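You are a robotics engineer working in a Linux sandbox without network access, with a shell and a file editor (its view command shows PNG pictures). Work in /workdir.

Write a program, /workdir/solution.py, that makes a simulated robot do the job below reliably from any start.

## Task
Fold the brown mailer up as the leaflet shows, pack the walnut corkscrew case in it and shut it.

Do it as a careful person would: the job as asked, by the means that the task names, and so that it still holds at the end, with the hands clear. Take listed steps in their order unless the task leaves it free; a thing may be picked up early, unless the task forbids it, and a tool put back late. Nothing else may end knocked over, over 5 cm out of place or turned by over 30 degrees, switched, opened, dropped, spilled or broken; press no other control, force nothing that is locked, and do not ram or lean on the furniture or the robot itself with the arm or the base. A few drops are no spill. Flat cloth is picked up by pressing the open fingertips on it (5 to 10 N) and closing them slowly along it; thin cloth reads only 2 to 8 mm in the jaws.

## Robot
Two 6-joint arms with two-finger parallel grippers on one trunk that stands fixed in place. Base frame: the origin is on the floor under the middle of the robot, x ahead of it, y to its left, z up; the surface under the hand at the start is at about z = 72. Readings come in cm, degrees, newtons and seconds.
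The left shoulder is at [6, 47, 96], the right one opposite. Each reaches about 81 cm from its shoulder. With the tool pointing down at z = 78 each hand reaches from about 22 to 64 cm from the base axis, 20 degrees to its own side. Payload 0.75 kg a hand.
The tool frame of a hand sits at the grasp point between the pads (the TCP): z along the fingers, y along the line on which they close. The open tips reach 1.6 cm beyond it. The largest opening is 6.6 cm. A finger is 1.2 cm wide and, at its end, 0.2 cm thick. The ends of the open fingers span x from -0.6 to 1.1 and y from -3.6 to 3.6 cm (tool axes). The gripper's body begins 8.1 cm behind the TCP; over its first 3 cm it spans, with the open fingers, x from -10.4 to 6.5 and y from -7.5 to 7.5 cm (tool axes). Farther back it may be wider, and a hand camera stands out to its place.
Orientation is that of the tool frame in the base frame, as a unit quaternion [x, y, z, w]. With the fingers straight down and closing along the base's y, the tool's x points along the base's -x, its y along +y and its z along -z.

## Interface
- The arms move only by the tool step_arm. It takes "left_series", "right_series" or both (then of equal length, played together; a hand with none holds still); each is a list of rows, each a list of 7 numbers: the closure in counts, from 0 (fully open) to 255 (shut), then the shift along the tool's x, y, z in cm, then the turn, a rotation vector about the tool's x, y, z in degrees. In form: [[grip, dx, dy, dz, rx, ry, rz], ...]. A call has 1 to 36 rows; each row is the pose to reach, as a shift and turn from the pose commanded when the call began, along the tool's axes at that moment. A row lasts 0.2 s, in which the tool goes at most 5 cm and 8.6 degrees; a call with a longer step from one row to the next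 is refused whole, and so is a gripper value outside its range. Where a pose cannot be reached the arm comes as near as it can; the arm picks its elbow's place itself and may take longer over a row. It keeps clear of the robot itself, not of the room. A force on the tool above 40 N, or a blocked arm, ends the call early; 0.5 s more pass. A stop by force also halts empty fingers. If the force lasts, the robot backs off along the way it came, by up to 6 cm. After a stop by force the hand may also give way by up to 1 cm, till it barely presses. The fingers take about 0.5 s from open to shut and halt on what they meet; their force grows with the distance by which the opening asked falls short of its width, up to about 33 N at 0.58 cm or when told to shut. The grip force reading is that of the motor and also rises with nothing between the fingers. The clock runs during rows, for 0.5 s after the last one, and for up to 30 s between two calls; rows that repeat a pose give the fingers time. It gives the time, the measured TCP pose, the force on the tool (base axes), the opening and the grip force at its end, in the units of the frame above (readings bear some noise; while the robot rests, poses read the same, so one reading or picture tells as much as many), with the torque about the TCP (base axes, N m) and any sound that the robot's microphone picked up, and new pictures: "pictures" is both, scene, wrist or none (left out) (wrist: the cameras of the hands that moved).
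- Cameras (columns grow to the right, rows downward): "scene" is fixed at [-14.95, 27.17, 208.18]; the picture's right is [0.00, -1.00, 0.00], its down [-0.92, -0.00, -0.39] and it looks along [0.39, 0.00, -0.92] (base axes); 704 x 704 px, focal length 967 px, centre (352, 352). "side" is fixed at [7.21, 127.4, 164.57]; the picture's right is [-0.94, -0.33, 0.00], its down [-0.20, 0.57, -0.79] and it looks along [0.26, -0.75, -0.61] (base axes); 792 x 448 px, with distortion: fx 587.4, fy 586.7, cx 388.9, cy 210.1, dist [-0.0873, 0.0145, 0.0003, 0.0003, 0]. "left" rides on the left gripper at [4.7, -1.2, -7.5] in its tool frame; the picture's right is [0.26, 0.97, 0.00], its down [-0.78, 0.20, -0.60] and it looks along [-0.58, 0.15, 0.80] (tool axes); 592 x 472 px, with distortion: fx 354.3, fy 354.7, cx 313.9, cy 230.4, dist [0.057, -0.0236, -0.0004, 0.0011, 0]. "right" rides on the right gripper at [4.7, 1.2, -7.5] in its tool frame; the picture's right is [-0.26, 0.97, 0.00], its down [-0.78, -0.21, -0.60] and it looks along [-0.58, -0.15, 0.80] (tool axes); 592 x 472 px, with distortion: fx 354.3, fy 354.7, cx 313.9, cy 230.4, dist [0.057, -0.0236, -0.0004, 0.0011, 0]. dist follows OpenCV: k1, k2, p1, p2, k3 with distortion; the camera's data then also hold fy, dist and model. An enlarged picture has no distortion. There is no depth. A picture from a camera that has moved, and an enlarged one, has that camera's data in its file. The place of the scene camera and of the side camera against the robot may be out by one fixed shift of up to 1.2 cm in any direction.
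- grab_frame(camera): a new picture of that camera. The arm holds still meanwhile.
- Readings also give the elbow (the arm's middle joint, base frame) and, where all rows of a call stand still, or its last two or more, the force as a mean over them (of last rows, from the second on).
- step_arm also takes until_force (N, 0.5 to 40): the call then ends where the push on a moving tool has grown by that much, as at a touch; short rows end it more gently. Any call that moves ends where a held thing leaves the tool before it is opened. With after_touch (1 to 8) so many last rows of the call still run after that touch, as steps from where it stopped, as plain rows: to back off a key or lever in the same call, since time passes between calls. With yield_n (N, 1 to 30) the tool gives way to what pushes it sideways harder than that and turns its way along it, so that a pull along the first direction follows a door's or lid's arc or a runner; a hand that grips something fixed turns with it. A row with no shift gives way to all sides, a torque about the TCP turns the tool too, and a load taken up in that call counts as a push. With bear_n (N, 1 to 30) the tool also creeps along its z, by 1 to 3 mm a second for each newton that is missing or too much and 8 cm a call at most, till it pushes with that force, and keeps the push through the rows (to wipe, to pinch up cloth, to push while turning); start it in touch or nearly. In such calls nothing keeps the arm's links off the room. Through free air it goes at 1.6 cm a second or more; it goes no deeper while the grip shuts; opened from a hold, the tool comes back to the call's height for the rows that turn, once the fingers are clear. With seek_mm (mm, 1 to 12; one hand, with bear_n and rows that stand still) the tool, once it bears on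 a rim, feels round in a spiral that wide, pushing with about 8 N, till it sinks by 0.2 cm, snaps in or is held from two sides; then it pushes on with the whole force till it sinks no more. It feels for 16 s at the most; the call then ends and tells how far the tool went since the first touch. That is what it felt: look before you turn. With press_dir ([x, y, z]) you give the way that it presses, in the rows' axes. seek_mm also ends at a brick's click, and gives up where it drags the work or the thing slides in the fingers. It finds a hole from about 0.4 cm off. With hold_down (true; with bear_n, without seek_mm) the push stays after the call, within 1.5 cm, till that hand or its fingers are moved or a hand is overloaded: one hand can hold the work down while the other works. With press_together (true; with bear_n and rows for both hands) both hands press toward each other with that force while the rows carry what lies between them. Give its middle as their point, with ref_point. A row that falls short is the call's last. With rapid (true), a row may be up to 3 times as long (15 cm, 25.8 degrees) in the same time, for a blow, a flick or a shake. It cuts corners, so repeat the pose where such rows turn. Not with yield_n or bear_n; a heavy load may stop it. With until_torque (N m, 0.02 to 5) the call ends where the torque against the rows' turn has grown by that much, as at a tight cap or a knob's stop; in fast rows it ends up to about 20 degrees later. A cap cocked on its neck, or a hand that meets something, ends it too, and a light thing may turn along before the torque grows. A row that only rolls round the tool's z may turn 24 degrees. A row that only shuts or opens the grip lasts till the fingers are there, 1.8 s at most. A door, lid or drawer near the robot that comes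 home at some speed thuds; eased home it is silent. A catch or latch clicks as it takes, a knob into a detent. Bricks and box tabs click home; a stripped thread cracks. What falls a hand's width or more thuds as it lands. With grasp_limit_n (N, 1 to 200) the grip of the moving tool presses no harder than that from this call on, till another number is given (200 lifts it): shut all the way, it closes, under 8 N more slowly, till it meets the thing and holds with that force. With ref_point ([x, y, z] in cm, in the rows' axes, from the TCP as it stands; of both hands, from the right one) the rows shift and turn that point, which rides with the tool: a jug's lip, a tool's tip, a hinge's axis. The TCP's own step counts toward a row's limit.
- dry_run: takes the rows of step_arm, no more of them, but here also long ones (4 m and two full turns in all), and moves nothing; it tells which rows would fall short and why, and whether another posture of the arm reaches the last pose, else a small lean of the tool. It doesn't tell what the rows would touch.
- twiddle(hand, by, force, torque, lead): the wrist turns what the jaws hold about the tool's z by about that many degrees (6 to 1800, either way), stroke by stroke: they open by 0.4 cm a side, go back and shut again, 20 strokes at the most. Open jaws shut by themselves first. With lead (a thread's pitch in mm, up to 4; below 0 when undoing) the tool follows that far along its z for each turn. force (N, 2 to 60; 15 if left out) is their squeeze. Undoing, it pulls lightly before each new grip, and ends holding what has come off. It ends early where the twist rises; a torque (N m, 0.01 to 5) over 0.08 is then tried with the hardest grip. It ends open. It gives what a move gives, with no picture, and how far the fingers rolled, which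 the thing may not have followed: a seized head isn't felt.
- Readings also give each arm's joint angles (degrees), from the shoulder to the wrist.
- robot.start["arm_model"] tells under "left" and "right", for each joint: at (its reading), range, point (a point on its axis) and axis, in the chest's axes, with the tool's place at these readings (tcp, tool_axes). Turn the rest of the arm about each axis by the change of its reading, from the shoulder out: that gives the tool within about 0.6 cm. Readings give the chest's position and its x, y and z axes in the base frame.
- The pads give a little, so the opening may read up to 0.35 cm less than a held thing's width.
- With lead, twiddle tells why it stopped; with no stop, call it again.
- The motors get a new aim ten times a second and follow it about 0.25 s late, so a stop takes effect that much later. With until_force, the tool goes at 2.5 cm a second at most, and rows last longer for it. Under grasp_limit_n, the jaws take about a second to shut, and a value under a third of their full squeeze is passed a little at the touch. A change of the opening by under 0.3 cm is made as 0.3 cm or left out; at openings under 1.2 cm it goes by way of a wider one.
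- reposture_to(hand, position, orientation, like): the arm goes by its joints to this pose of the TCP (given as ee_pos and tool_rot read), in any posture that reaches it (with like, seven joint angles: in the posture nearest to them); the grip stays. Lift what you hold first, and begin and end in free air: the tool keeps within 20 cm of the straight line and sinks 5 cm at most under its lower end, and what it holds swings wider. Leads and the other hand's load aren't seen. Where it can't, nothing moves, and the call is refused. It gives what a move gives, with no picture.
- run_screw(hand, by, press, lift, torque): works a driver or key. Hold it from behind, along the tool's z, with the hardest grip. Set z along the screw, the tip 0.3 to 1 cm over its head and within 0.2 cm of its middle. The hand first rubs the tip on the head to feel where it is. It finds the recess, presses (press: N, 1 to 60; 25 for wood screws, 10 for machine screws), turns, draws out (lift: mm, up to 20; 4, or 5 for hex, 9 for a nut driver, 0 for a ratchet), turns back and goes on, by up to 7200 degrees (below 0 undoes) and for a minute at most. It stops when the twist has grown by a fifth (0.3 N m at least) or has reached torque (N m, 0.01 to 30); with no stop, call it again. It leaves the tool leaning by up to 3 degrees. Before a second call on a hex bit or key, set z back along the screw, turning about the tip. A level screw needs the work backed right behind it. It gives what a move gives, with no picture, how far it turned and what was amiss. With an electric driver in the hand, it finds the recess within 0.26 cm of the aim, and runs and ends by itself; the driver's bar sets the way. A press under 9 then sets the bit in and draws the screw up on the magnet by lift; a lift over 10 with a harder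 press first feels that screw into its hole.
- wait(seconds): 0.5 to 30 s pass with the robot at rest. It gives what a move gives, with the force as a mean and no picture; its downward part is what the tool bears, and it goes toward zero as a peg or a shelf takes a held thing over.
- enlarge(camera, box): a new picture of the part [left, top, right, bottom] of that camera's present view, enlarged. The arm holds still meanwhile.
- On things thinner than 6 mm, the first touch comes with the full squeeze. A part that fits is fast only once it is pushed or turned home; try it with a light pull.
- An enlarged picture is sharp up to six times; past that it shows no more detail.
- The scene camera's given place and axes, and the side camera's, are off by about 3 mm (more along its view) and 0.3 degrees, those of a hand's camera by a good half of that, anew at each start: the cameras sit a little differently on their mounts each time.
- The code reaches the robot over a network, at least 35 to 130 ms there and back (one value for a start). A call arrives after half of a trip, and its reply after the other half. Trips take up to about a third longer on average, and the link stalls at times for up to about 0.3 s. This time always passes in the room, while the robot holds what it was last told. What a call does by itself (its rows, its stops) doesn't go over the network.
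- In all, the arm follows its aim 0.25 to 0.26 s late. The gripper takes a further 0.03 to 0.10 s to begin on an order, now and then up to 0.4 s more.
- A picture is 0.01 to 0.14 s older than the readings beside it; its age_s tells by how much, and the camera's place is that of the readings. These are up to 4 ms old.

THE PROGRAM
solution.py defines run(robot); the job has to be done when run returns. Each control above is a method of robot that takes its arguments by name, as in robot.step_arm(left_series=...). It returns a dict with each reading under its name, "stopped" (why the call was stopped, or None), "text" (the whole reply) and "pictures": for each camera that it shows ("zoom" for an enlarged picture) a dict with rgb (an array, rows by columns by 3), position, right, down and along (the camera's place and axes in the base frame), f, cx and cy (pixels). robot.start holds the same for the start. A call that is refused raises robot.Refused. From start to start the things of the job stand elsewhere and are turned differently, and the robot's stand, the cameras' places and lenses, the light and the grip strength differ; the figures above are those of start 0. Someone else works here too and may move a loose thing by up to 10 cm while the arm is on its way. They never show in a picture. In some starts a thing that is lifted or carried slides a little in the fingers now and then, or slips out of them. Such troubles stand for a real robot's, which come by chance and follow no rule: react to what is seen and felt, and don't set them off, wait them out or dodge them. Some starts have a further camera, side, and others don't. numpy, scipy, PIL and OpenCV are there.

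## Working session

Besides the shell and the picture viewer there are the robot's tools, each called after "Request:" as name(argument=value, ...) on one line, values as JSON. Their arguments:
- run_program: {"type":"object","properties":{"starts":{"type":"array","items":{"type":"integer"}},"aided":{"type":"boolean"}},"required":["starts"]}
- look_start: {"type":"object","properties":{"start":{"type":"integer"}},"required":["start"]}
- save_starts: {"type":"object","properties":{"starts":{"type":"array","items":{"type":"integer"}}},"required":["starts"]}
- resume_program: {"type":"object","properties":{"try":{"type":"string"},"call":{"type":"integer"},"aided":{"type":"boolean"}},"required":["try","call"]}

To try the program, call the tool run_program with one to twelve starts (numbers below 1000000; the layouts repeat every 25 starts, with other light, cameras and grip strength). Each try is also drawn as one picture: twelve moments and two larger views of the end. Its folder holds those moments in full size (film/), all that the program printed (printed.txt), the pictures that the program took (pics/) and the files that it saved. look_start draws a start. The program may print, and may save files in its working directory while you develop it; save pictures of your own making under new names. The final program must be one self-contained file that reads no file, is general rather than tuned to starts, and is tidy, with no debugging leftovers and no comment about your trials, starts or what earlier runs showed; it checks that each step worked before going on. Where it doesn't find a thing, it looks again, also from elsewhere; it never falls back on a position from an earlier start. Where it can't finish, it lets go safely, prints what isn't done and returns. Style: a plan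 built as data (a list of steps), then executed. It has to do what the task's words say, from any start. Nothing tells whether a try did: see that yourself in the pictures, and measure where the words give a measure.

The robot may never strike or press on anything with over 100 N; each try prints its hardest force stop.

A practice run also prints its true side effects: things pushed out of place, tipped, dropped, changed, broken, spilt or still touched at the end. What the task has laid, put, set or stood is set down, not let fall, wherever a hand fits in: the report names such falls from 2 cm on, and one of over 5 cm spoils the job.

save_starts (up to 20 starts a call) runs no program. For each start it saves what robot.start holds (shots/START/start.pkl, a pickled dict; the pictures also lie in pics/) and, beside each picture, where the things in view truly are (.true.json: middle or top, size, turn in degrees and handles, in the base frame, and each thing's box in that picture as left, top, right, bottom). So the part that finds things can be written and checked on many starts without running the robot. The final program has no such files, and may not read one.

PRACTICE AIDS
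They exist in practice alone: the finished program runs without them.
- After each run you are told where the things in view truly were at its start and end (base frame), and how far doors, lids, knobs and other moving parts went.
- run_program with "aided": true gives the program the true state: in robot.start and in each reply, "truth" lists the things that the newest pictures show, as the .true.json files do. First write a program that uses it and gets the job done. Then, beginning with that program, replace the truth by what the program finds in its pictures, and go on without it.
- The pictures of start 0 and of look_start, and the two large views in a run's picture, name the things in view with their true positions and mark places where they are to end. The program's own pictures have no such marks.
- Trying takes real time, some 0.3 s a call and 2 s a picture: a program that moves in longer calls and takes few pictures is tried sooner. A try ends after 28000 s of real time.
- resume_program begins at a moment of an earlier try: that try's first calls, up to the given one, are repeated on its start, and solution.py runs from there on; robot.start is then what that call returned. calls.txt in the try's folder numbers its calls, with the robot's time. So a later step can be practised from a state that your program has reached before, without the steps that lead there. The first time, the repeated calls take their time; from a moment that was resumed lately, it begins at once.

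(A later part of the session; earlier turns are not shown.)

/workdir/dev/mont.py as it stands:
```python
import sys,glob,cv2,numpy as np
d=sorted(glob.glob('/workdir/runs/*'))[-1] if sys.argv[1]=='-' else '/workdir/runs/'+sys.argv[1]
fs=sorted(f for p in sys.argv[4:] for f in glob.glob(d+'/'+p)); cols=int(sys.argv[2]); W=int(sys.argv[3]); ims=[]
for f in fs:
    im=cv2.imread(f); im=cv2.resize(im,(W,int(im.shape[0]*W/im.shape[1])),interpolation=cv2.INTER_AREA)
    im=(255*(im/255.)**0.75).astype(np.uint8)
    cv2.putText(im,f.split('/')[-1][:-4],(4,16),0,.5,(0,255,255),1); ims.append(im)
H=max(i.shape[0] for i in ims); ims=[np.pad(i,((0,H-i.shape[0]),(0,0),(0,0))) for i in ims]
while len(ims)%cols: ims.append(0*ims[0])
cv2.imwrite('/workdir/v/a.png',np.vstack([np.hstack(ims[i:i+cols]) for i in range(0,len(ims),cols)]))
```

```bash
cd /workdir && ls && cat b.sh l.sh && wc -l src/*.py dev/*.py && cat src/a_geom.py src/b_arm.py
```

```text
__pycache__
b.sh
dev
l.sh
pics
runs
shots
solution.py
src
start0
state
v
#!/bin/bash
cd /workdir; cat src/[a-y]_*.py dev/devlib.py dev/$1.py > solution.py; python3 -m py_compile solution.py
#!/bin/bash
cd /workdir; d=$(ls -d runs/* | tail -1); cut -c1-${W:-230} $d/log.txt; tail -1 $d/calls.txt | cut -c1-60; [ -n "$1" ] && python3 dev/mont.py - "$@"; true
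    91 src/a_geom.py
   182 src/b_arm.py
    53 src/c_model.py
    83 src/c_room.py
   139 src/d_see.py
   116 src/e_eyes.py
   372 src/f_job.py
    89 dev/devlib.py
    13 dev/e1.py
     7 dev/e10.py
    26 dev/e11.py
    16 dev/e12.py
     8 dev/e12b.py
    19 dev/e13.py
    14 dev/e14.py
     9 dev/e15.py
    16 dev/e16.py
    14 dev/e17.py
    27 dev/e18.py
    10 dev/e19.py
    23 dev/e2.py
    25 dev/e20.py
    24 dev/e21.py
    16 dev/e22.py
    14 dev/e23.py
     4 dev/e24.py
    18 dev/e3.py
    26 dev/e4.py
    16 dev/e5.py
    27 dev/e6.py
    20 dev/e7.py
    10 dev/e8.py
    13 dev/e9.py
   306 dev/f_job_046.py
   308 dev/f_job_friction.py
   301 dev/f_job_loosen.py
   135 dev/f_job_old.py
   174 dev/f_job_ratchet.py
    71 dev/fake.py
    58 dev/fit0.py
    32 dev/fit1.py
    26 dev/fit2.py
    10 dev/fric.py
    11 dev/ik.py
    64 dev/lib0.py
    10 dev/mont.py
    52 dev/opt.py
    17 dev/stiff.py
     9 dev/t1.py
    23 dev/t2.py
    11 dev/t3.py
    20 dev/u.py
  3178 total
from math import acos, atan2, cos, degrees, hypot, radians, sin

import cv2
import numpy as np
from scipy.ndimage import map_coordinates
from scipy.optimize import least_squares
from scipy.spatial import cKDTree
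from scipy.spatial.transform import Rotation

TABLE = 72.0
OPEN = 6.6      # largest opening of the jaws
HANDS = ("left", "right")
SIDE = {"left": -1, "right": 1}


class Failed(Exception):
    """A step did not work and cannot be made good."""


# ---------------------------------------------------------------- geometry

def unit(v):
    v = np.asarray(v, float)
    return v / np.linalg.norm(v)


def wrap(a, period=360.0):
    return (a + period / 2) % period - period / 2


def rot(vec):
    """Rotation matrix of a rotation vector in degrees."""
    return cv2.Rodrigues(np.radians(np.asarray(vec, float)))[0]


def rotvec(R):
    return np.degrees(Rotation.from_matrix(R).as_rotvec())


def rot_y(a):
    c, s = cos(radians(a)), sin(radians(a))
    return np.array([[c, 0, s], [0, 1, 0], [-s, 0, c]])


def rot_z(a):
    c, s = cos(radians(a)), sin(radians(a))
    return np.array([[c, -s, 0], [s, c, 0], [0, 0, 1]])


def pose(p=(0, 0, 0), R=np.eye(3)):
    T = np.eye(4)
    T[:3, :3], T[:3, 3] = R, p
    return T


def inv(T):
    return pose(-T[:3, :3].T @ T[:3, 3], T[:3, :3].T)


def apply(T, points):
    return np.asarray(points, float) @ T[:3, :3].T + T[:3, 3]


def nudge(x):
    """Pose of a shift and a rotation vector."""
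    return pose(x[:3], rot(x[3:6]))


def flat(x, y, yaw):
    """Pose of a thing that lies on the table."""
    return pose((x, y, TABLE), rot_z(yaw))


def yaw_of(T):
    return degrees(atan2(T[1, 0], T[0, 0]))


def aim(heading, lean, roll=0.0):
    """Tool axes: fingers down, leaning towards a heading; at roll 0 the jaws close across the heading."""
    return rot_z(heading) @ rot_y(180 - lean) @ rot_z(roll)


def blend(A, B, s):
    return pose(A[:3, 3] + s * (B[:3, 3] - A[:3, 3]), A[:3, :3] @ rot(s * rotvec(A[:3, :3].T @ B[:3, :3])))


def apart(A, B):
    """Distance and angle between two poses."""
    return np.linalg.norm(A[:3, 3] - B[:3, 3]), np.linalg.norm(rotvec(A[:3, :3].T @ B[:3, :3]))


# ---------------------------------------------------------------- the arms

STIFFNESS = 100 * np.array([70, 300, 260, 20, 40, 15])      # of the joints, in N cm for each radian


class Arm:
    """Kinematics of one arm, with the errors of its readings."""

    def __init__(self, hand, start):
        model = start["arm_model"][hand]
        point = np.array(model["point"]) + start["chest position"]
        self.hand, self.side = hand, SIDE[hand]
        self.shoulder = point[1]
        upper = point[3] - point[1]
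        self.upper = np.linalg.norm(upper)
        self.crook = degrees(acos(upper[2] / self.upper)) * np.sign(upper[0]) - model["at"][1]
        self.fore = np.linalg.norm(point[5] - point[3])
        self.tool = np.linalg.norm(np.array(model["tcp"]) + start["chest position"] - point[5])
        self.range = np.delete(model["range"], 2, 0)
        self.offset = np.zeros(6)       # true joint angles less the readings
        self.shift = np.zeros(3)        # true place of the shoulder less the nominal one
        self.mount = np.zeros(6)        # error of the hand camera's mount
        self.take(start)
        self.commanded = self.read.copy()
        self.goal = self.q.copy()       # readings that the last move aimed at
        self.drag = np.zeros(6)         # the way that each joint last moved
        self.lag = np.array([0.11, 0.65, 0.43, 0.16, 0.23, 0.16])   # degrees by which friction holds each joint back
        self.sag = np.array([0, 0.03, -0.04, 0, 0.08, 0])           # degrees by which each rests off its command
        self.opening = OPEN             # the opening last asked for
        self.braced = False             # while the hand holds the work down, its joints are not led anew

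    def take(self, reply):
        self.read = pose(reply[self.hand + "_ee_pos"], Rotation.from_quat(reply[self.hand + "_tool_rot"]).as_matrix())
        self.q = np.delete(reply[self.hand + "_joint angles"], 2).astype(float)
        self.gap = reply[self.hand + "_finger_gap"]
        self.force = np.array(reply[self.hand + "_wrist_force"])

    def links(self, q):
        """Elbow, wrist and tool pose at nominal joint angles."""
        waist = rot_z(self.side * q[0])
        fore = waist @ rot_y(q[1] + q[2])
        R = fore @ rot_z(self.side * q[3]) @ rot_y(q[4]) @ rot_z(self.side * q[5])
        elbow = self.shoulder + self.upper * (waist @ rot_y(q[1] + self.crook))[:, 2]
        wrist = elbow + self.fore * fore[:, 2]
        return elbow, wrist, pose(wrist + self.tool * R[:, 2], R)

    def forward(self, q):
        return self.links(q)[2]

    def true_at(self, q, read=None):
        """Where the tool truly is at these readings."""
        T = pose(self.shift) @ self.forward(q + self.offset)
        return T if read is None else T @ inv(self.forward(q)) @ read

    def true(self):
        return self.true_at(self.q, self.read)

    def loaded(self, T, force):
        """The pose to ask for so that the fingertips, held at T, push with a force."""
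        q = self.reach(T)
        tip = apply(T, (0, 0, 1.6))
        levers = np.array([apply(self.true_at(q + 0.01 * e), (0, 0, 1.6)) - tip for e in np.eye(6)]) / radians(0.01)
        return self.true_at(q + np.degrees(levers @ force / STIFFNESS))

    def lead(self, q):
        """Joint angles to ask for so that the arm comes to rest at q; the shoulder's share grows with the reach."""
        _, wrist, T = self.links(q)
        extra = (np.linalg.norm(((wrist + T[:3, 3]) / 2 - self.shoulder)[:2]) - 35) * np.eye(6)[1]
        return q + (self.lag + 0.0105 * extra) * self.drag - self.sag - 0.028 * extra

    def learn(self):
        """Put the miss at the end of a move through free air down to friction and sag."""
        q = self.solve(self.true())
        if q is not None and abs(self.q[4]) > 12:
            miss = np.clip(q - self.goal, -0.8, 0.8)
            self.sag = self.sag + 0.5 * miss
            self.lag = np.clip(self.lag - 0.08 * miss * self.drag, 0.05, 1.3)

    def solve(self, T):
        """Readings at which the tool is truly at T, or None where it is out of reach."""
        w = T[:3, 3] - self.tool * T[:3, 2] - self.shoulder - self.shift
        d = np.linalg.norm(w)
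        if not 12 < d < self.upper + self.fore - 0.8:
            return None
        heading, drop = degrees(atan2(w[1], w[0])), degrees(atan2(hypot(w[0], w[1]), w[2]))
        lift = drop - degrees(acos((self.upper ** 2 + d * d - self.fore ** 2) / (2 * self.upper * d))) - self.crook
        fore = drop + degrees(acos((self.fore ** 2 + d * d - self.upper ** 2) / (2 * self.fore * d)))
        M = (rot_z(heading) @ rot_y(fore)).T @ T[:3, :3]
        q = np.array([self.side * heading, lift, fore - lift, self.side * degrees(atan2(M[1, 2], M[0, 2])),
                      degrees(acos(np.clip(M[2, 2], -1, 1))), self.side * degrees(atan2(M[2, 1], -M[2, 0]))]) - self.offset
        return q if np.all(q > self.range[:, 0] + 2) and np.all(q < self.range[:, 1] - 2) else None

    def reach(self, T):
        q = self.solve(T)
        if q is None:
            raise Failed(f"the {self.hand} hand cannot reach {np.round(T[:3, 3], 1)}")
        return q


class Rig:
    """Both arms and the cameras."""

    def __init__(self, robot):
        self.robot = robot
        self.arms = {h: Arm(h, robot.start) for h in HANDS}
        self.reply = robot.start

    def take(self, reply):
        self.reply = reply
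        for arm in self.arms.values():
            arm.take(reply)
        return reply

    def swing_path(self, hand, corners):
        """Joint readings, one set a row, along straight lines in joint space."""
        arm = self.arms[hand]
        path = [arm.goal]
        for q in corners:
            start = path[-1]
            fine = [arm.forward(start + s * (q - start)) for s in np.linspace(0, 1, 13)]
            far, turn = 12 * np.max([apart(A, B) for A, B in zip(fine, fine[1:])], 0)
            n = max(2, int(np.ceil(max(far / 4.2, turn / 7.2, np.abs(q - start).max() / 10))))
            path += [start + (q - start) * i / n for i in range(1, n + 1)]
        return path[1:]

    def play(self, paths, gaps=None, free=False, **options):
        """Play joint paths together, leading each joint by its friction; gaps gives the jaws' opening row by row."""
        n = max(len(p) for p in paths.values())
        gaps = gaps if isinstance(gaps, dict) else dict.fromkeys(paths, gaps)
        for first in range(0, n, 36):
            series = {}
            for hand, path in paths.items():
                arm = self.arms[hand]
                back, rows = inv(arm.commanded), []
                for i in range(first, min(first + 36, n)):
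                    q = path[min(i, len(path) - 1)]
                    if not arm.braced:
                        arm.drag = np.clip(arm.drag + (q - arm.goal) / 0.15, -1, 1)
                    arm.goal, arm.commanded = q, arm.forward(arm.lead(q))
                    if gaps.get(hand) is not None:
                        arm.opening = float(np.clip(np.broadcast_to(gaps[hand], n)[i], 0, OPEN))
                    step = back @ arm.commanded
                    rows.append([round(255 * (1 - arm.opening / OPEN)), *map(float, step[:3, 3]),
                                 *map(float, rotvec(step[:3, :3]))])
                series[hand + "_series"] = rows
            self.take(self.robot.step_arm(**series, **options))
            if self.reply["stopped"] or "out of reach" in self.reply["text"]:
                for hand in paths:
                    arm = self.arms[hand]
                    arm.goal, arm.commanded, arm.drag = arm.q.copy(), arm.read.copy(), np.zeros(6)
                if "until_force" in options:
                    return False
                raise Failed(self.reply["stopped"] or "a pose was out of reach")
        for hand in paths if free else ():
            self.arms[hand].learn()
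        return True

    def move(self, ways, speed=12.0, gaps=None, spin=32.0, **options):
        """Move the hands together along straight lines through true poses; gaps: one opening, or one for each pose."""
        ways = {h: [self.arms[h].true_at(self.arms[h].goal)] + (w if isinstance(w, list) else [w]) for h, w in ways.items()}
        gaps = gaps if isinstance(gaps, dict) else dict.fromkeys(ways, gaps)
        stages = {h: np.r_[self.arms[h].opening, g] for h, g in gaps.items() if np.ndim(g)}
        paths, openings = {h: [self.arms[h].goal] for h in ways}, {h: [] for h in stages}
        for k in range(1, len(ways[min(ways)])):
            far, turn = np.max([apart(w[k - 1], w[k]) for w in ways.values()], 0)
            shut = max([abs(s[k] - s[k - 1]) for s in stages.values()], default=0)
            n = max(1, int(np.ceil(max(far / speed, turn / spin, shut / speed) / 0.2 - 0.05)))
            for hand, way in ways.items():
                for i in range(1, n + 1):
                    paths[hand].append(self.arms[hand].reach(blend(way[k - 1], way[k], i / n)))
            for hand, s in stages.items():
                openings[hand] += list(np.linspace(s[k - 1], s[k], n + 1)[1:])
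        return self.play({h: p[1:] for h, p in paths.items()}, {**gaps, **openings}, **options)

    def swing(self, goals, gap=None):
        """Move the hands through free air to true poses."""
        return self.play({h: self.swing_path(h, [self.arms[h].reach(T)]) for h, T in goals.items()}, gap, free=True)

    def rest(self, hands, rows=1, gap=None, **options):
        return self.play({h: [self.arms[h].goal] * rows for h in hands}, gap, **options)
```

```bash
cd /workdir && cat src/c_model.py src/c_room.py src/f_job.py
```

```text
# ---------------------------------------------------------------- the mailer
# Its frame: X to the right, Y towards the lid, z up from the table, the origin under the middle of the base.

CARD = 0.3      # thickness of the board
WALL = 4.8      # height of the walls over their creases
MIRROR_X, MIRROR_Y = np.diag([-1.0, 1, 1, 1]), np.diag([1.0, -1, 1, 1])


def both_halves(half):
    return half + [(-x, y) for x, y in half[::-1]]


def list_panels():
    """Each panel: its parent, a point and the direction of its crease, and its outline when flat."""
    ear = [(8.48, 5.48), (12.9, 5.48), (13.28, 5.87), (13.28, 8.2), (10.75, 9.65), (8.48, 9.78)]
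    panels = {
        "base": (None, (0, 0), (1, 0), both_halves([(8.84, -5.15), (8.84, 5.15)])),
        "front": ("base", (0, -5.15), (-1, 0),
                  both_halves([(0.3, -8.9), (0.9, -9.35), (1.07, -9.95), (8.6, -9.95), (8.6, -5.15)])),
        "back": ("base", (0, 5.15), (1, 0), both_halves([(8.6, 5.15), (8.6, 9.95)])),
        "lid": ("back", (0, 9.95), (1, 0), both_halves([(7.8, 9.95), (7.8, 19.9)])),
        "tuck": ("lid", (0, 19.9), (1, 0),
                 both_halves([(7.27, 19.9), (7.27, 22.1), (7.1, 22.95), (6.68, 23.56), (6.05, 24), (5.2, 24.15)]))}
    for hand, s in SIDE.items():
        for name, parent, x, outline in (
                ("front ear", "front", 8.48, [(x, -y) for x, y in ear[::-1]]),
                ("back ear", "back", 8.48, ear),
                ("outer", "base", 8.84, [(8.84, -5.33), (13.64, -5.33), (13.64, 5.33), (8.84, 5.33)]),
                ("top", hand + " outer", 13.64, [(13.64, -4.92), (14.31, -4.9), (14.31, 4.9), (13.64, 4.92)]),
                ("inner", hand + " top", 14.31, [(14.31, -4.9), (18.97, -4.62), (18.97, 4.62), (14.31, 4.9)]),
                ("wing", "lid", 7.7, [(7.7, 10.2), (8.4, 10.35), (9.2, 10.8), (10, 11.7), (10.8, 13), (11.63, 14.45),
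                                      (11.63, 17.9), (7.7, 19.33)])):
            panels[f"{hand} {name}"] = (parent, (s * x, 0), (0, -s), [(s * x, y) for x, y in outline[::s]])
    return panels


PANELS = list_panels()


def panel_poses(angles):
    """For each panel, the motion that takes it from the flat blank to its place at these fold angles."""
    poses = {None: np.eye(4)}
    for name, (parent, point, axis, _) in PANELS.items():
        R, p = rot(np.r_[axis, 0] * angles.get(name, 0.0)), np.r_[point, CARD / 2]
        poses[name] = poses[parent] @ pose(p - R @ p, R)
    return poses


def on_panel(name, angles, x, y, z=0.0):
    """Where a point of the flat blank lies at these fold angles."""
    return apply(panel_poses(angles)[name], (x, y, z))


# ---------------------------------------------------------------- ways through free air

def block(low, high, step=1.3):
    """Points on the faces of a box."""
    grid = np.stack(np.meshgrid(*[np.linspace(a, b, max(2, int((b - a) / step) + 2)) for a, b in zip(low, high)]), -1)
    grid = grid.reshape(-1, 3)
    return grid[((grid == low) | (grid == high)).any(1)]


def sheet(outline, step=0.7):
    """Points all over a panel."""
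    corners = np.float32(outline)
    grid = np.stack(np.meshgrid(*[np.arange(a, b, step) for a, b in zip(corners.min(0), corners.max(0))]), -1).reshape(-1, 2)
    inner = [p for p in grid if cv2.pointPolygonTest(corners, tuple(map(float, p)), False) > 0]
    rim = [a + (b - a) * s for a, b in zip(corners, np.roll(corners, -1, 0))
           for s in np.arange(0, 1, step / np.linalg.norm(b - a))]
    return np.c_[np.array(inner + rim), np.full(len(inner + rim), CARD / 2)]


SHEETS = {name: sheet(panel[3]) for name, panel in PANELS.items()}
GRIPPER = np.vstack([block((-3, -7.5, -11), (3.5, 7.5, -8.1)), block((-4, -4, -24), (4, 4, -11), 2.5),
                     block((-11.5, -2.8, -14), (-3, 2.8, -8.5), 1.8), block((3, -3, -10), (6.5, 3, -6.5), 1.8)])
FINGER = np.array([(0.25 + x * min(0.55 + 0.26 * d, 2.5), y * min(0.2 + 0.36 * d, 2.8), 1.6 - d)
                   for d in np.arange(0, 9.7, 0.8) for x in (-1, 0, 1) for y in (0, 1)])


def hand_points(gap):
    finger = FINGER + (0, gap / 2, 0)
    return np.vstack([GRIPPER, finger, finger * (1, -1, 1)])


def card_points(angles):
    poses = panel_poses(angles)
    return np.vstack([apply(poses[name], points) for name, points in SHEETS.items()])


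def find_route(arm, goal, gap, obstacles, room=2.0):
    """Joint readings of the corners of a short way to a goal that keeps the hand clear of obstacles, table and trunk."""
    shape, tree = hand_points(gap), cKDTree(obstacles)

    def clearance(q):
        P = apply(arm.true_at(q), shape)
        trunk = np.hypot(np.maximum(P[:, 0] - 16.5, 0), np.maximum(P[:, 2] - 89.5, 0))
        return min(tree.query(P, distance_upper_bound=room)[0].min(), P[:, 2].min() - TABLE, trunk.min(), room)

    def length(a, b):
        far, turn = apart(places[a], places[b])
        return far + 0.3 * max(turn, 0.7 * np.abs(nodes[a] - nodes[b]).max())

    def margin(a, b):
        if (a, b) not in margins:
            steps = np.linspace(0, 1, int(length(a, b) / 1.3) + 3)[1:-1 if b == 1 else None]
            margins[a, b] = 0.0
            for s in steps:
                wanted = min(room, (ends[0] + 0.15 * s * length(a, b)) if a == 0 else room,
                             (ends[1] + 0.15 * (1 - s) * length(a, b)) if b == 1 else room)
                margins[a, b] = min(margins[a, b], clearance(nodes[a] + s * (nodes[b] - nodes[a])) - wanted)
        return margins[a, b]

    nodes, margins = [arm.goal, goal], {}
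    ends, places = [clearance(q) - 0.1 for q in nodes], [arm.true_at(q) for q in nodes]
    if margin(0, 1) == 0:
        return [goal]
    groups = [[], [], []]
    for group, T in zip(groups, (places[0], arm.true_at((arm.goal + goal) / 2), places[1])):
        for shift in [(x, -arm.side * y, z) for x in (0, -5, 5) for y in (0, 6, 14) for z in (0, 5, 11, 18)]:
            q = arm.solve(pose(shift) @ T)
            if q is not None and q[4] > 10 and clearance(q) == room:
                group.append(len(nodes))
                nodes.append(q)
                places.append(pose(shift) @ T)
    routes = [(0, k, 1) for k in range(2, len(nodes))] + [(0, a, b, 1) for a in groups[0] for b in groups[2]] + [(0, 1)]
    routes.sort(key=lambda r: sum(length(a, b) + 2 for a, b in zip(r, r[1:])))
    best, least = (0, 1), margin(0, 1)
    for route in routes:
        legs = sorted(zip(route, route[1:]), key=lambda leg: (leg not in margins, min(leg)))
        if all(margin(*leg) > least for leg in legs):
            best, least = route, min(margin(*leg) for leg in legs)
        if least == 0 or len(margins) > 250:
            break
    return [nodes[k] for k in best[1:]]


# ---------------------------------------------------------------- folding
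# Poses are written for the right hand in the mailer's frame; the left hand takes their mirror images.

LEFT, RIGHT, BOTH = ("left",), ("right",), HANDS
DEEPEST = 152   # degrees to which a crease can be folded
SET = 87        # degrees at which it rests after it has been held there


def tips(point, R, y=0.0, x=0.25):
    """Tool pose that puts a spot of the fingers' ends at a point."""
    return pose(np.asarray(point, float) - R @ [x, y, 1.6], R)


def back_off(T, by):
    return T @ pose((0, 0, -by))


def raised(T, by):
    return pose((0, 0, by)) @ T


def turn_about(T, point, vec):
    R = rot(vec)
    return pose(np.asarray(point) - R @ point, R) @ T


def side_folds(outer, roll):
    """Angles of a side flap's three creases; the one nearer the base takes most of the roll."""
    top = np.interp(roll, [0, 24, 100, 130, 180], [0, 13, 88, 100, 90])
    return {"right outer": outer, "right top": top, "right inner": roll - top}


def other(hand):
    return HANDS[hand == "left"]


class Job:
    slow = False
    def __init__(self, rig, eyes):
        self.rig, self.eyes = rig, eyes
        self.box = None
        self.holder = None
        self.angles = {name: 0.0 for name in PANELS}

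    def world(self, hand, T):
        return self.box @ (T if hand == "right" else MIRROR_X @ T @ MIRROR_Y)

    def here(self, hand):
        T = inv(self.box) @ self.rig.arms[hand].true()
        return T if hand == "right" else MIRROR_X @ T @ MIRROR_Y

    def go(self, hands, way, speed=12.0, gaps=None, force=None, **options):
        """Move through poses; force: what the fingertips are to push with, one for all poses or one for each."""
        way = way if isinstance(way, list) else [way]
        forces = np.broadcast_to(0.0 if force is None else force, (len(way), 3))
        ways = {h: [self.rig.arms[h].loaded(self.world(h, T), self.box[:3, :3] @ (F * [SIDE[h], 1, 1]))
                    for T, F in zip(way, forces)] for h in hands}
        self.aimed = way[-1]
        return self.rig.move(ways, speed, gaps, **options)

    def travel(self, hand, T, gap=None):
        """Go through free air to a pose in the base frame, round the mailer and the other hand."""
        arm, rest = self.rig.arms[hand], self.rig.arms[other(hand)]
        obstacles = np.vstack([apply(self.box, card_points(self.angles)), apply(rest.true(), hand_points(rest.gap))])
        corners = find_route(arm, arm.reach(T), max(arm.opening, gap or 0), obstacles)
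        return self.rig.play({hand: self.rig.swing_path(hand, corners)}, gap, free=True)

    def swing(self, hands, T, gap=None):
        for hand in hands:
            self.travel(hand, self.world(hand, T), gap)

    def park(self, hands):
        for hand in hands:
            self.travel(hand, parked(hand))

    def lift_off(self, hands, by=6):
        here = {h: raised(self.rig.arms[h].true(), 0.8) for h in hands}
        self.rig.move({h: [T, back_off(T, by)] for h, T in here.items()}, 10, free=True)

    def dwell(self, seconds):
        self.rig.take(self.rig.robot.wait(seconds=seconds))

    def poke(self, hand, point):
        """Pose in the base frame of the shut fingertips at a point, leaning no more than the reach needs."""
        arm = self.rig.arms[hand]
        ray = (point - arm.shoulder) * [1, 1, 0]
        lean = degrees(np.arcsin(np.clip((np.linalg.norm(ray) - 55) / 21.6, 0, 0.75)))
        return tips(point, rot(lean * np.cross(unit(ray), [0, 0, 1])) @ aim(0, 0))

    def drag(self, goal, spots):
        """Slide the flat blank to a pose under fingertips that press on it."""
        rig = self.rig
        far = max(np.linalg.norm(apply(goal, (*p, 0)) - apply(self.box, (*p, 0))) for p in spots.values())
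        poses = [blend(self.box, goal, s) for s in np.linspace(0, 1, int(far / 1.2) + 2)]
        ways = {h: [self.poke(h, apply(B, (*p, CARD))) for B in poses] for h, p in spots.items()}
        rig.swing({h: raised(w[0], 6) for h, w in ways.items()}, 0)
        rig.move({h: raised(w[0], 0.6) for h, w in ways.items()}, 8, free=True)
        rig.move({h: [raised(T, -0.4) for T in w] for h, w in ways.items()}, 7)
        behind = {h: pose((w[-1][:3, 3] - rig.arms[h].true()[:3, 3]) * [1, 1, 0]) for h, w in ways.items()}
        rig.move({h: behind[h] @ raised(w[-1], -0.4) for h, w in ways.items()}, 4)
        rig.move({h: [raised(rig.arms[h].true(), z) for z in (-0.2, 1, 6)] for h in ways}, 7)
        self.box = goal

    def hold(self, hand, T, gap=OPEN, force=14):
        """Hold the mailer down with the fingertips."""
        self.swing((hand,), back_off(T, 9), gap)
        self.go((hand,), back_off(T, 0.7), 9, free=True)
        self.go((hand,), [T, T], 3, force=[(0, 0, -3), (0, 0, -force)])
        self.holder = (hand, self.world(hand, T), force)
        self.rig.arms[hand].braced = True
        self.note("held", (hand,))

    def let_go(self, by=9):
        hand, self.holder = self.holder[0], None
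        self.rig.arms[hand].braced = False
        self.lift_off((hand,), by)

    def stroke(self, hand, way, speed=6.0):
        """Work through stations of pose, opening and push, while the holding hand takes the reaction."""
        if self.slow and len(way) > self.slow:
            for k in range(0, len(way), self.slow):
                self.stroke(hand, way[k:k + self.slow], speed)
                self.note(f"k{k}", (hand,))
            return
        pushes = [self.box[:3, :3] @ (np.array(F) * [SIDE[hand], 1, 1]) for _, _, F in way]
        ways = {hand: [self.rig.arms[hand].loaded(self.world(hand, T), F) for (T, _, _), F in zip(way, pushes)]}
        gaps = {hand: [gap for _, gap, _ in way]}
        self.aimed = way[-1][0]
        if self.holder:
            helper, T, force = self.holder
            ways[helper] = [self.rig.arms[helper].loaded(T, F * [-0.8, -0.8, 0] - [0, 0, force]) for F in pushes]
        self.rig.move(ways, speed, gaps)

    def catch(self, hand, station, above=7):
        """Set a fingertip on the table by a flap's edge, press it against the edge and begin to lift, slowly."""
        T, gap, push = station
        outside = pose(-1.0 * unit(push)) @ T
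        self.swing((hand,), raised(outside, above), gap)
        self.go((hand,), raised(outside, 0.5), 9, free=True)
        way = [(outside, gap, (0, 0, -6))] + [(T, gap, s * push - [0, 0, down]) for s, down in ((0.5, 6), (1, 6), (1, 6), (1, 4), (1, 2), (1, 0))]
        self.stroke(hand, way + [(raised(T, z), gap, push) for z in (0.1, 0.25)], 2.5)

    def loosen(self, hand, crease, outward, span, tilt, roll=90, low=2.5):
        """Pinch a flat panel between its crease and its far edge and tilt the hand, so that the panel stays a little raised."""
        hands, press = (hand,), (0, 0, -10)
        wide, along = min(span + 1.4, OPEN), rot_z(outward)[:, 0]

        def pinned(angle, gap, inside=0.0):
            return tips(np.r_[crease, CARD] - inside * along, aim(outward + 180, -angle, roll), np.sign(roll) * (gap / 2 + 0.2))

        T = pinned(-low, wide, (wide - span) / 2 + 0.05)
        self.swing(hands, raised(T, 7), wide)
        self.go(hands, raised(T, 0.5), 9, free=True)
        self.go(hands, T, 3, force=(0, 0, -5))
        self.go(hands, [pinned(-low, span - 0.35)] * 5, 3, 0, force=press, grasp_limit_n=20)
        self.note("pinched", hands)
        gap = self.rig.arms[hand].gap
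        self.go(hands, [pinned(a, gap) for a in np.linspace(-low, tilt, 7)[1:]], 6, force=press)
        self.note("tilted", hands)
        self.dwell(5)
        self.note("dwelt", hands)
        self.go(hands, pinned(0.7 * tilt, gap), 6, force=(0, 0, -5))
        self.note("eased", hands)
        self.go(hands, [raised(pinned(0.6 * tilt, gap), 0.5)] + [raised(pinned(0.55 * tilt, gap + 1, 0.3), 0.6)] * 2, 3, [0, gap + 1, gap + 1], grasp_limit_n=200)
        self.note("opened", hands)
        self.go(hands, [raised(pinned(0.4 * tilt, gap + 1, 0.3), 2), raised(pinned(5, gap + 1), 7)], 9, free=True)
        self.note("off", hands)

    def raise_front(self, hand):
        def station(a, load=1.0):
            R = rot_y(16) @ aim(90, np.interp(a, [80, 130], [5.5, 12]), 90)
            gap = np.interp(a, [50, 100], [OPEN, 3])
            if a < 82:
                point = on_panel("front", {"front": a}, 6, -9.95) - (0, 0, 1.1)
            else:
                point = on_panel("front", {"front": a}, 6, -8.85)
            push = np.interp(a, [25, 50, 62, 90, 130, 150], [1, 4, 6.5, 6, 4.5, 3]) * np.array([-0.25, 1, 0])
            return tips(point, R, -gap / 2, 0.0), gap, load * (push + [0, 0, np.interp(a, [80, 130, 150], [0, -4.5, -6])])

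        self.hold(other(hand), tips((1.2, 4.5, CARD), aim(180, 28, 180), x=-0.3))
        T = pose((0, -1.2, 0)) @ station(25)[0]
        self.swing((hand,), raised(T, 6), OPEN)
        self.go((hand,), T, 9, free=True)
        self.stroke(hand, [station(a) for a in np.linspace(25, DEEPEST, 18)], 4)
        self.note("over", (hand,))
        self.dwell(10)
        self.note("dwelt", (hand,))
        self.stroke(hand, [station(a, s) for a, s in ((140, 0.3), (122, 0.2), (105, 0.1), (88, 0), (72, 0))], 8)
        self.angles["front"] = SET
        self.lift_off((hand,), 9)
        self.note("off", (hand,))

    def lift_lid(self, hand, to=76):
        """Lift a wing's rear edge on one corner of a fingertip, roll the other corner in under it and carry it up."""
        def station(a, tilt, turn, load=1.0):
            edge = on_panel("lid", {"back": a, "lid": min(0.8 * a, 11) * load}, 9.0, 18.86)
            R = rot(tilt * np.array([0.34, 0.94, 0])) @ aim(np.interp(a, [25, to], [-110, -97]) + turn, 5.5 + 0.2 * tilt, 90)
            push = np.interp(a, [10, 16, 30, to], [6.5, 5, 4, 2.3]) * np.array([-0.4, -0.92, 0])
            return tips(edge - (0, 0, np.interp(a, [35, to], [0, 1.5])), R, -OPEN / 2, -0.3), OPEN, load * push

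        self.hold(other(hand), tips((2.5, 0.3, CARD), aim(90, 14, 180), x=-0.3))
        self.catch(hand, station(0, 0, 14))
        self.stroke(hand, [station(a, 0, 14) for a in (1.5, 2.5, 4, 6)], 2.5)
        self.note("lifted", (hand,))
        self.stroke(hand, [station(7, 14, 14), station(8, 30, 14), station(8, 30, -6)], 2.5)
        self.note("rolled", (hand,))
        self.stroke(hand, [station(a, 30, -6) for a in (10, 12, 15, 18, 22, 26, 30)], 3)
        self.note("past", (hand,))
        self.stroke(hand, [station(a, np.interp(a, [30, 60], [30, 12]), -4) for a in np.linspace(30, to, 8)[1:]], 6)
        self.note("up", (hand,))
        self.dwell(3)
        self.stroke(hand, [station(a, 12, 0, 0) for a in (to - 15, to - 30, to - 45, to - 54)], 10)
        self.angles["back"] = 38
        self.lift_off((hand,), 7)
        self.note("off", (hand,))

    def raise_back(self, hand):
        """Push the lid over from behind, sliding towards its crease so that the back wall takes the bend."""
        def station(a, load=1.0):
            R = rot((-np.interp(a, [38, 90, 130], [14, 20, 24]), 0, 0)) @ aim(180, np.interp(a, [38, 100], [45, 25]))
            folds = {"back": a, "lid": load * np.interp(a, [38, 65, 115, 140], [0, 10, 10, 5])}
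            x, y = np.interp(a, [80, 130], [3, 0.5]), np.interp(a, [114, 140], [22, 10.8])
            point = on_panel("lid", folds, 4.8, 24.15) - (1.8, 0, 2) if a < 80 else on_panel("lid", folds, x, y)
            push = np.interp(a, [38, 60, 130, 145], [0, 26, 26, 36]) / (y - 5.15)
            return tips(point, R, -0.2), 0, load * push * np.array([0, -sin(radians(a)), cos(radians(a))])

        self.hold(other(hand), tips((15.8, 0, CARD), aim(180, 25, 180), x=-0.3))
        T = pose((0, 1.3, 0)) @ station(self.angles["back"], 0)[0]
        self.swing((hand,), back_off(T, 8), 0)
        self.go((hand,), T, 10, free=True)
        self.stroke(hand, [station(a) for a in np.linspace(self.angles["back"], 110, 9)], 10)
        self.note("upright", (hand,))
        self.stroke(hand, [station(a) for a in np.linspace(116, DEEPEST, 8)], 7)
        self.note("over", (hand,))
        self.dwell(7)
        self.stroke(hand, [station(a, 0) for a in (140, 130, 120, 110, 95, 81)], 12)
        self.angles["back"] = SET
        self.lift_off((hand,), 6)
        self.note("off", (hand,))

    def grip_front(self, hand, force=10):
        """Take the front wall by its faces and hold the mailer down by it."""
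        T = tips((4.0, -5.15, 2.7), aim(180, 42))
        self.swing((hand,), raised(T, 5), 3)
        self.go((hand,), T, 9, free=True)
        self.rig.rest((hand,), 3, 0)
        self.go((hand,), [T, T], 3, force=[(0, 0, -3), (0, 0, -force)])
        self.holder = (hand, self.world(hand, T), force)
        self.rig.arms[hand].braced = True
        self.note("gripped", (hand,))

    def release_front(self):
        (hand, T, _), self.holder = self.holder, None
        self.rig.arms[hand].braced = False
        self.rig.move({hand: [T, T, T, raised(T, 6)]}, 9, [0, 2.5, 2.5, 2.5], free=True)

    def fold_ear(self, hand, wall):
        name = f"right {wall} ear"

        def station(b, load=1.0):
            folds = {wall: np.interp(b, [0, 20, 100, 140], [self.angles[wall], 90, 90, 90 if wall == "front" else 81]), name: b}
            push = 2.0 * load * panel_poses(folds)[name][:3, 2] - (0, 0, np.interp(b, [60, 120], [0, 0.5]))
            if wall == "back":
                R = aim(np.interp(b, [0, 80, 155], [192, 168, 154]), 53, 90)
                return tips(on_panel(name, folds, 12.0, 7.3), R, 0, np.interp(b, [0, 60, 120], [1.0, 0.6, -0.3])), 0, push
            point = on_panel(name, folds, 12.0, -7.3)
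            gap = float(np.clip(point[1] + 7.2, 1.5, 5.5))
            return tips(point, aim(180, 36), -gap / 2 - np.interp(b, [0, 40, 110], [0.6, 0.2, 0]), np.interp(b, [20, 60], [0.25, -0.2])), gap, push

        T, gap, push = station(-18)
        T = pose(-0.8 * unit(push)) @ T
        self.swing((hand,), back_off(T, 7), gap)
        self.go((hand,), T, 9, free=True)
        self.stroke(hand, [station(b) for b in np.linspace(-12, 155, 15)], 5)
        self.note("over", (hand,))
        self.dwell(7)
        T, gap, _ = station(80)
        self.stroke(hand, [station(b, 0) for b in (140, 120, 100, 80)] + [(back_off(raised(T, 1), 7), gap, (0, 0, 0))], 9)
        self.angles[f"{hand} {wall} ear"] = SET
        self.note("off", (hand,))

    def lift_side(self, hand):
        """Tilt the mailer by its front wall, put the fingers under the side flap's edge and carry it up."""
        def station(a, t, load=1.0):
            R = aim(np.interp(a, [40, 90], [180, 168]), 42)
            folds, slope = side_folds(a, t), a + t
            point = on_panel("right inner", folds, 18.97, -2.2) + 2.2 * (rot_y(14.6) @ R[:, 2]) * np.array([1, 0, 1])
            if slope > 63:
                point = on_panel("right inner", folds, 16.8, -2.2)
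            push = load * 2.0 * np.array([-sin(radians(slope)), 0, cos(radians(slope))])
            return tips(point, R, 0, -0.3), 2.0, push

        helper, held, force = self.holder
        s, far = SIDE[hand], 9.0 if self.angles[other(hand) + " outer"] > 60 else 19.0
        tilt = degrees(3.6 / (19 + far))
        tilted = self.box @ turn_about(inv(self.box) @ held, (-s * far, 0, 0), (0, -s * tilt, 0))
        T, gap, _ = station(12, 8)
        self.swing((hand,), pose((4, 0, 6)) @ T, gap)
        self.rig.move({helper: [held, tilted]}, 3)
        self.note("tilted", (helper,)); self.snap("tilted", (s * 8, 0, 3), 14)
        self.go((hand,), [pose((3, 0, 0)) @ T, T], 8, free=True)
        self.note("under", (hand,))
        self.stroke(hand, [station(13, 10), station(15, 12)], 2)
        self.note("down", (hand,))
        self.stroke(hand, [station(a, np.interp(a, [15, 40], [12, 14])) for a in (22, 30, 40, 50, 60, 70, 80, 88)], 6)
        self.note("up", (hand,))
        self.stroke(hand, [station(90, t) for t in (30, 50, 70)], 6)
        self.note("over", (hand,)); self.snap("over", (s * 8, 0, 3), 10)
        self.dwell(4)
        self.stroke(hand, [station(a, t, 0) for a, t in ((80, 55), (65, 45), (50, 35), (38, 28))], 9)
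        self.angles.update({hand + " outer": 48, hand + " top": 35})
        self.lift_off((hand,), 4)
        self.note("off", (hand,))

    def roll_side(self, hand):
        """Push the inner wall over the ears and down with one finger while the other backs the outer wall, then clamp."""
        def station(a, t, load=1.0):
            folds, slope = side_folds(a, t), a + t
            point = on_panel("right inner", folds, np.interp(t, [110, 150], [17.4, 18.0]), -1.5)
            gap = max(np.interp(t, [90, 115], [9.7, 9.05]) - point[0], 2.0 if t < 100 else 0)
            push = load * np.interp(t, [40, 80, 110], [1.5, 3, 4]) * panel_poses(folds)["right inner"][:3, 2]
            R = rot((12, 0, 0)) @ aim(180, np.interp(slope, [110, 180], [12, 2]), -90)
            return tips(point, R, -gap / 2 - np.interp(slope, [150, 210], [0.2, 0])), gap, push * [t < 105, 0, 1]

        T, gap, _ = station(38, 28)
        T = pose((0.8, 0, 0)) @ T
        self.swing((hand,), raised(T, 5), gap)
        self.go((hand,), T, 9, free=True)
        self.stroke(hand, [station(*w) for w in ((50, 38), (62, 48), (74, 58), (84, 70), (89, 82), (90, 94))], 6)
        self.stroke(hand, [station(90, t) for t in (106, 118, 130, 140, 150, 158)], 4)
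        self.note("t160", (hand,))

        def clamp(lean, gap, z=1.1):
            return tips((9.0, -1.5, z), rot((12, 0, 0)) @ aim(180, lean, -90), gap / 2), 0, (0, 0, 0)

        self.stroke(hand, [clamp(-3, 2.0)] * 3, 3)
        self.note("clamp", (hand,))
        for lean in (6, 14, 22, 2, 14, 2):
            self.stroke(hand, [clamp(lean, self.rig.arms[hand].gap)], 3)
            self.note("rock", (hand,))
        self.dwell(3)
        T = station(90, 180)[0]
        self.stroke(hand, [(T, 2.4, (0, 0, 0))] * 2 + [(raised(T, 7), 2.4, (0, 0, 0))], 9)
        self.angles.update({k.replace("right", hand): v for k, v in side_folds(90, 180).items()})
        self.note("off", (hand,))

    def nudge_back(self, hand):
        """Push the lid forward by its wing, so that the back wall rests as upright as it can."""
        def station(a):
            return tips(on_panel("lid", {"back": a}, 9.5, 15.5), aim(186, 50, 90), 0, 1.0), 0, (0, 0, 0)

        self.swing((hand,), back_off(station(68)[0], 6), 0)
        self.go((hand,), station(68)[0], 9, free=True)
        self.stroke(hand, [station(a) for a in (80, 90, 100)], 6)
        self.note("nudged", (hand,))
        self.stroke(hand, [station(90), station(78), (back_off(station(78)[0], 6), 0, (0, 0, 0))], 8)
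        self.note("off", (hand,))

    def slide(self, goal):
        """Slide the mailer to another place by its front wall."""
        hand, T, force = self.holder
        arm, moved = self.rig.arms[hand], goal @ inv(self.box) @ T
        arm.braced = False
        self.rig.move({hand: [T, moved]}, 6)
        held = self.rig.arms[hand].loaded(moved, np.array([0, 0, -force]))
        self.rig.move({hand: [held, held]}, 3)
        arm.braced, self.box, self.holder = True, goal, (hand, moved, force)

    def note(self, tag, hands, y=0):
        pass
```

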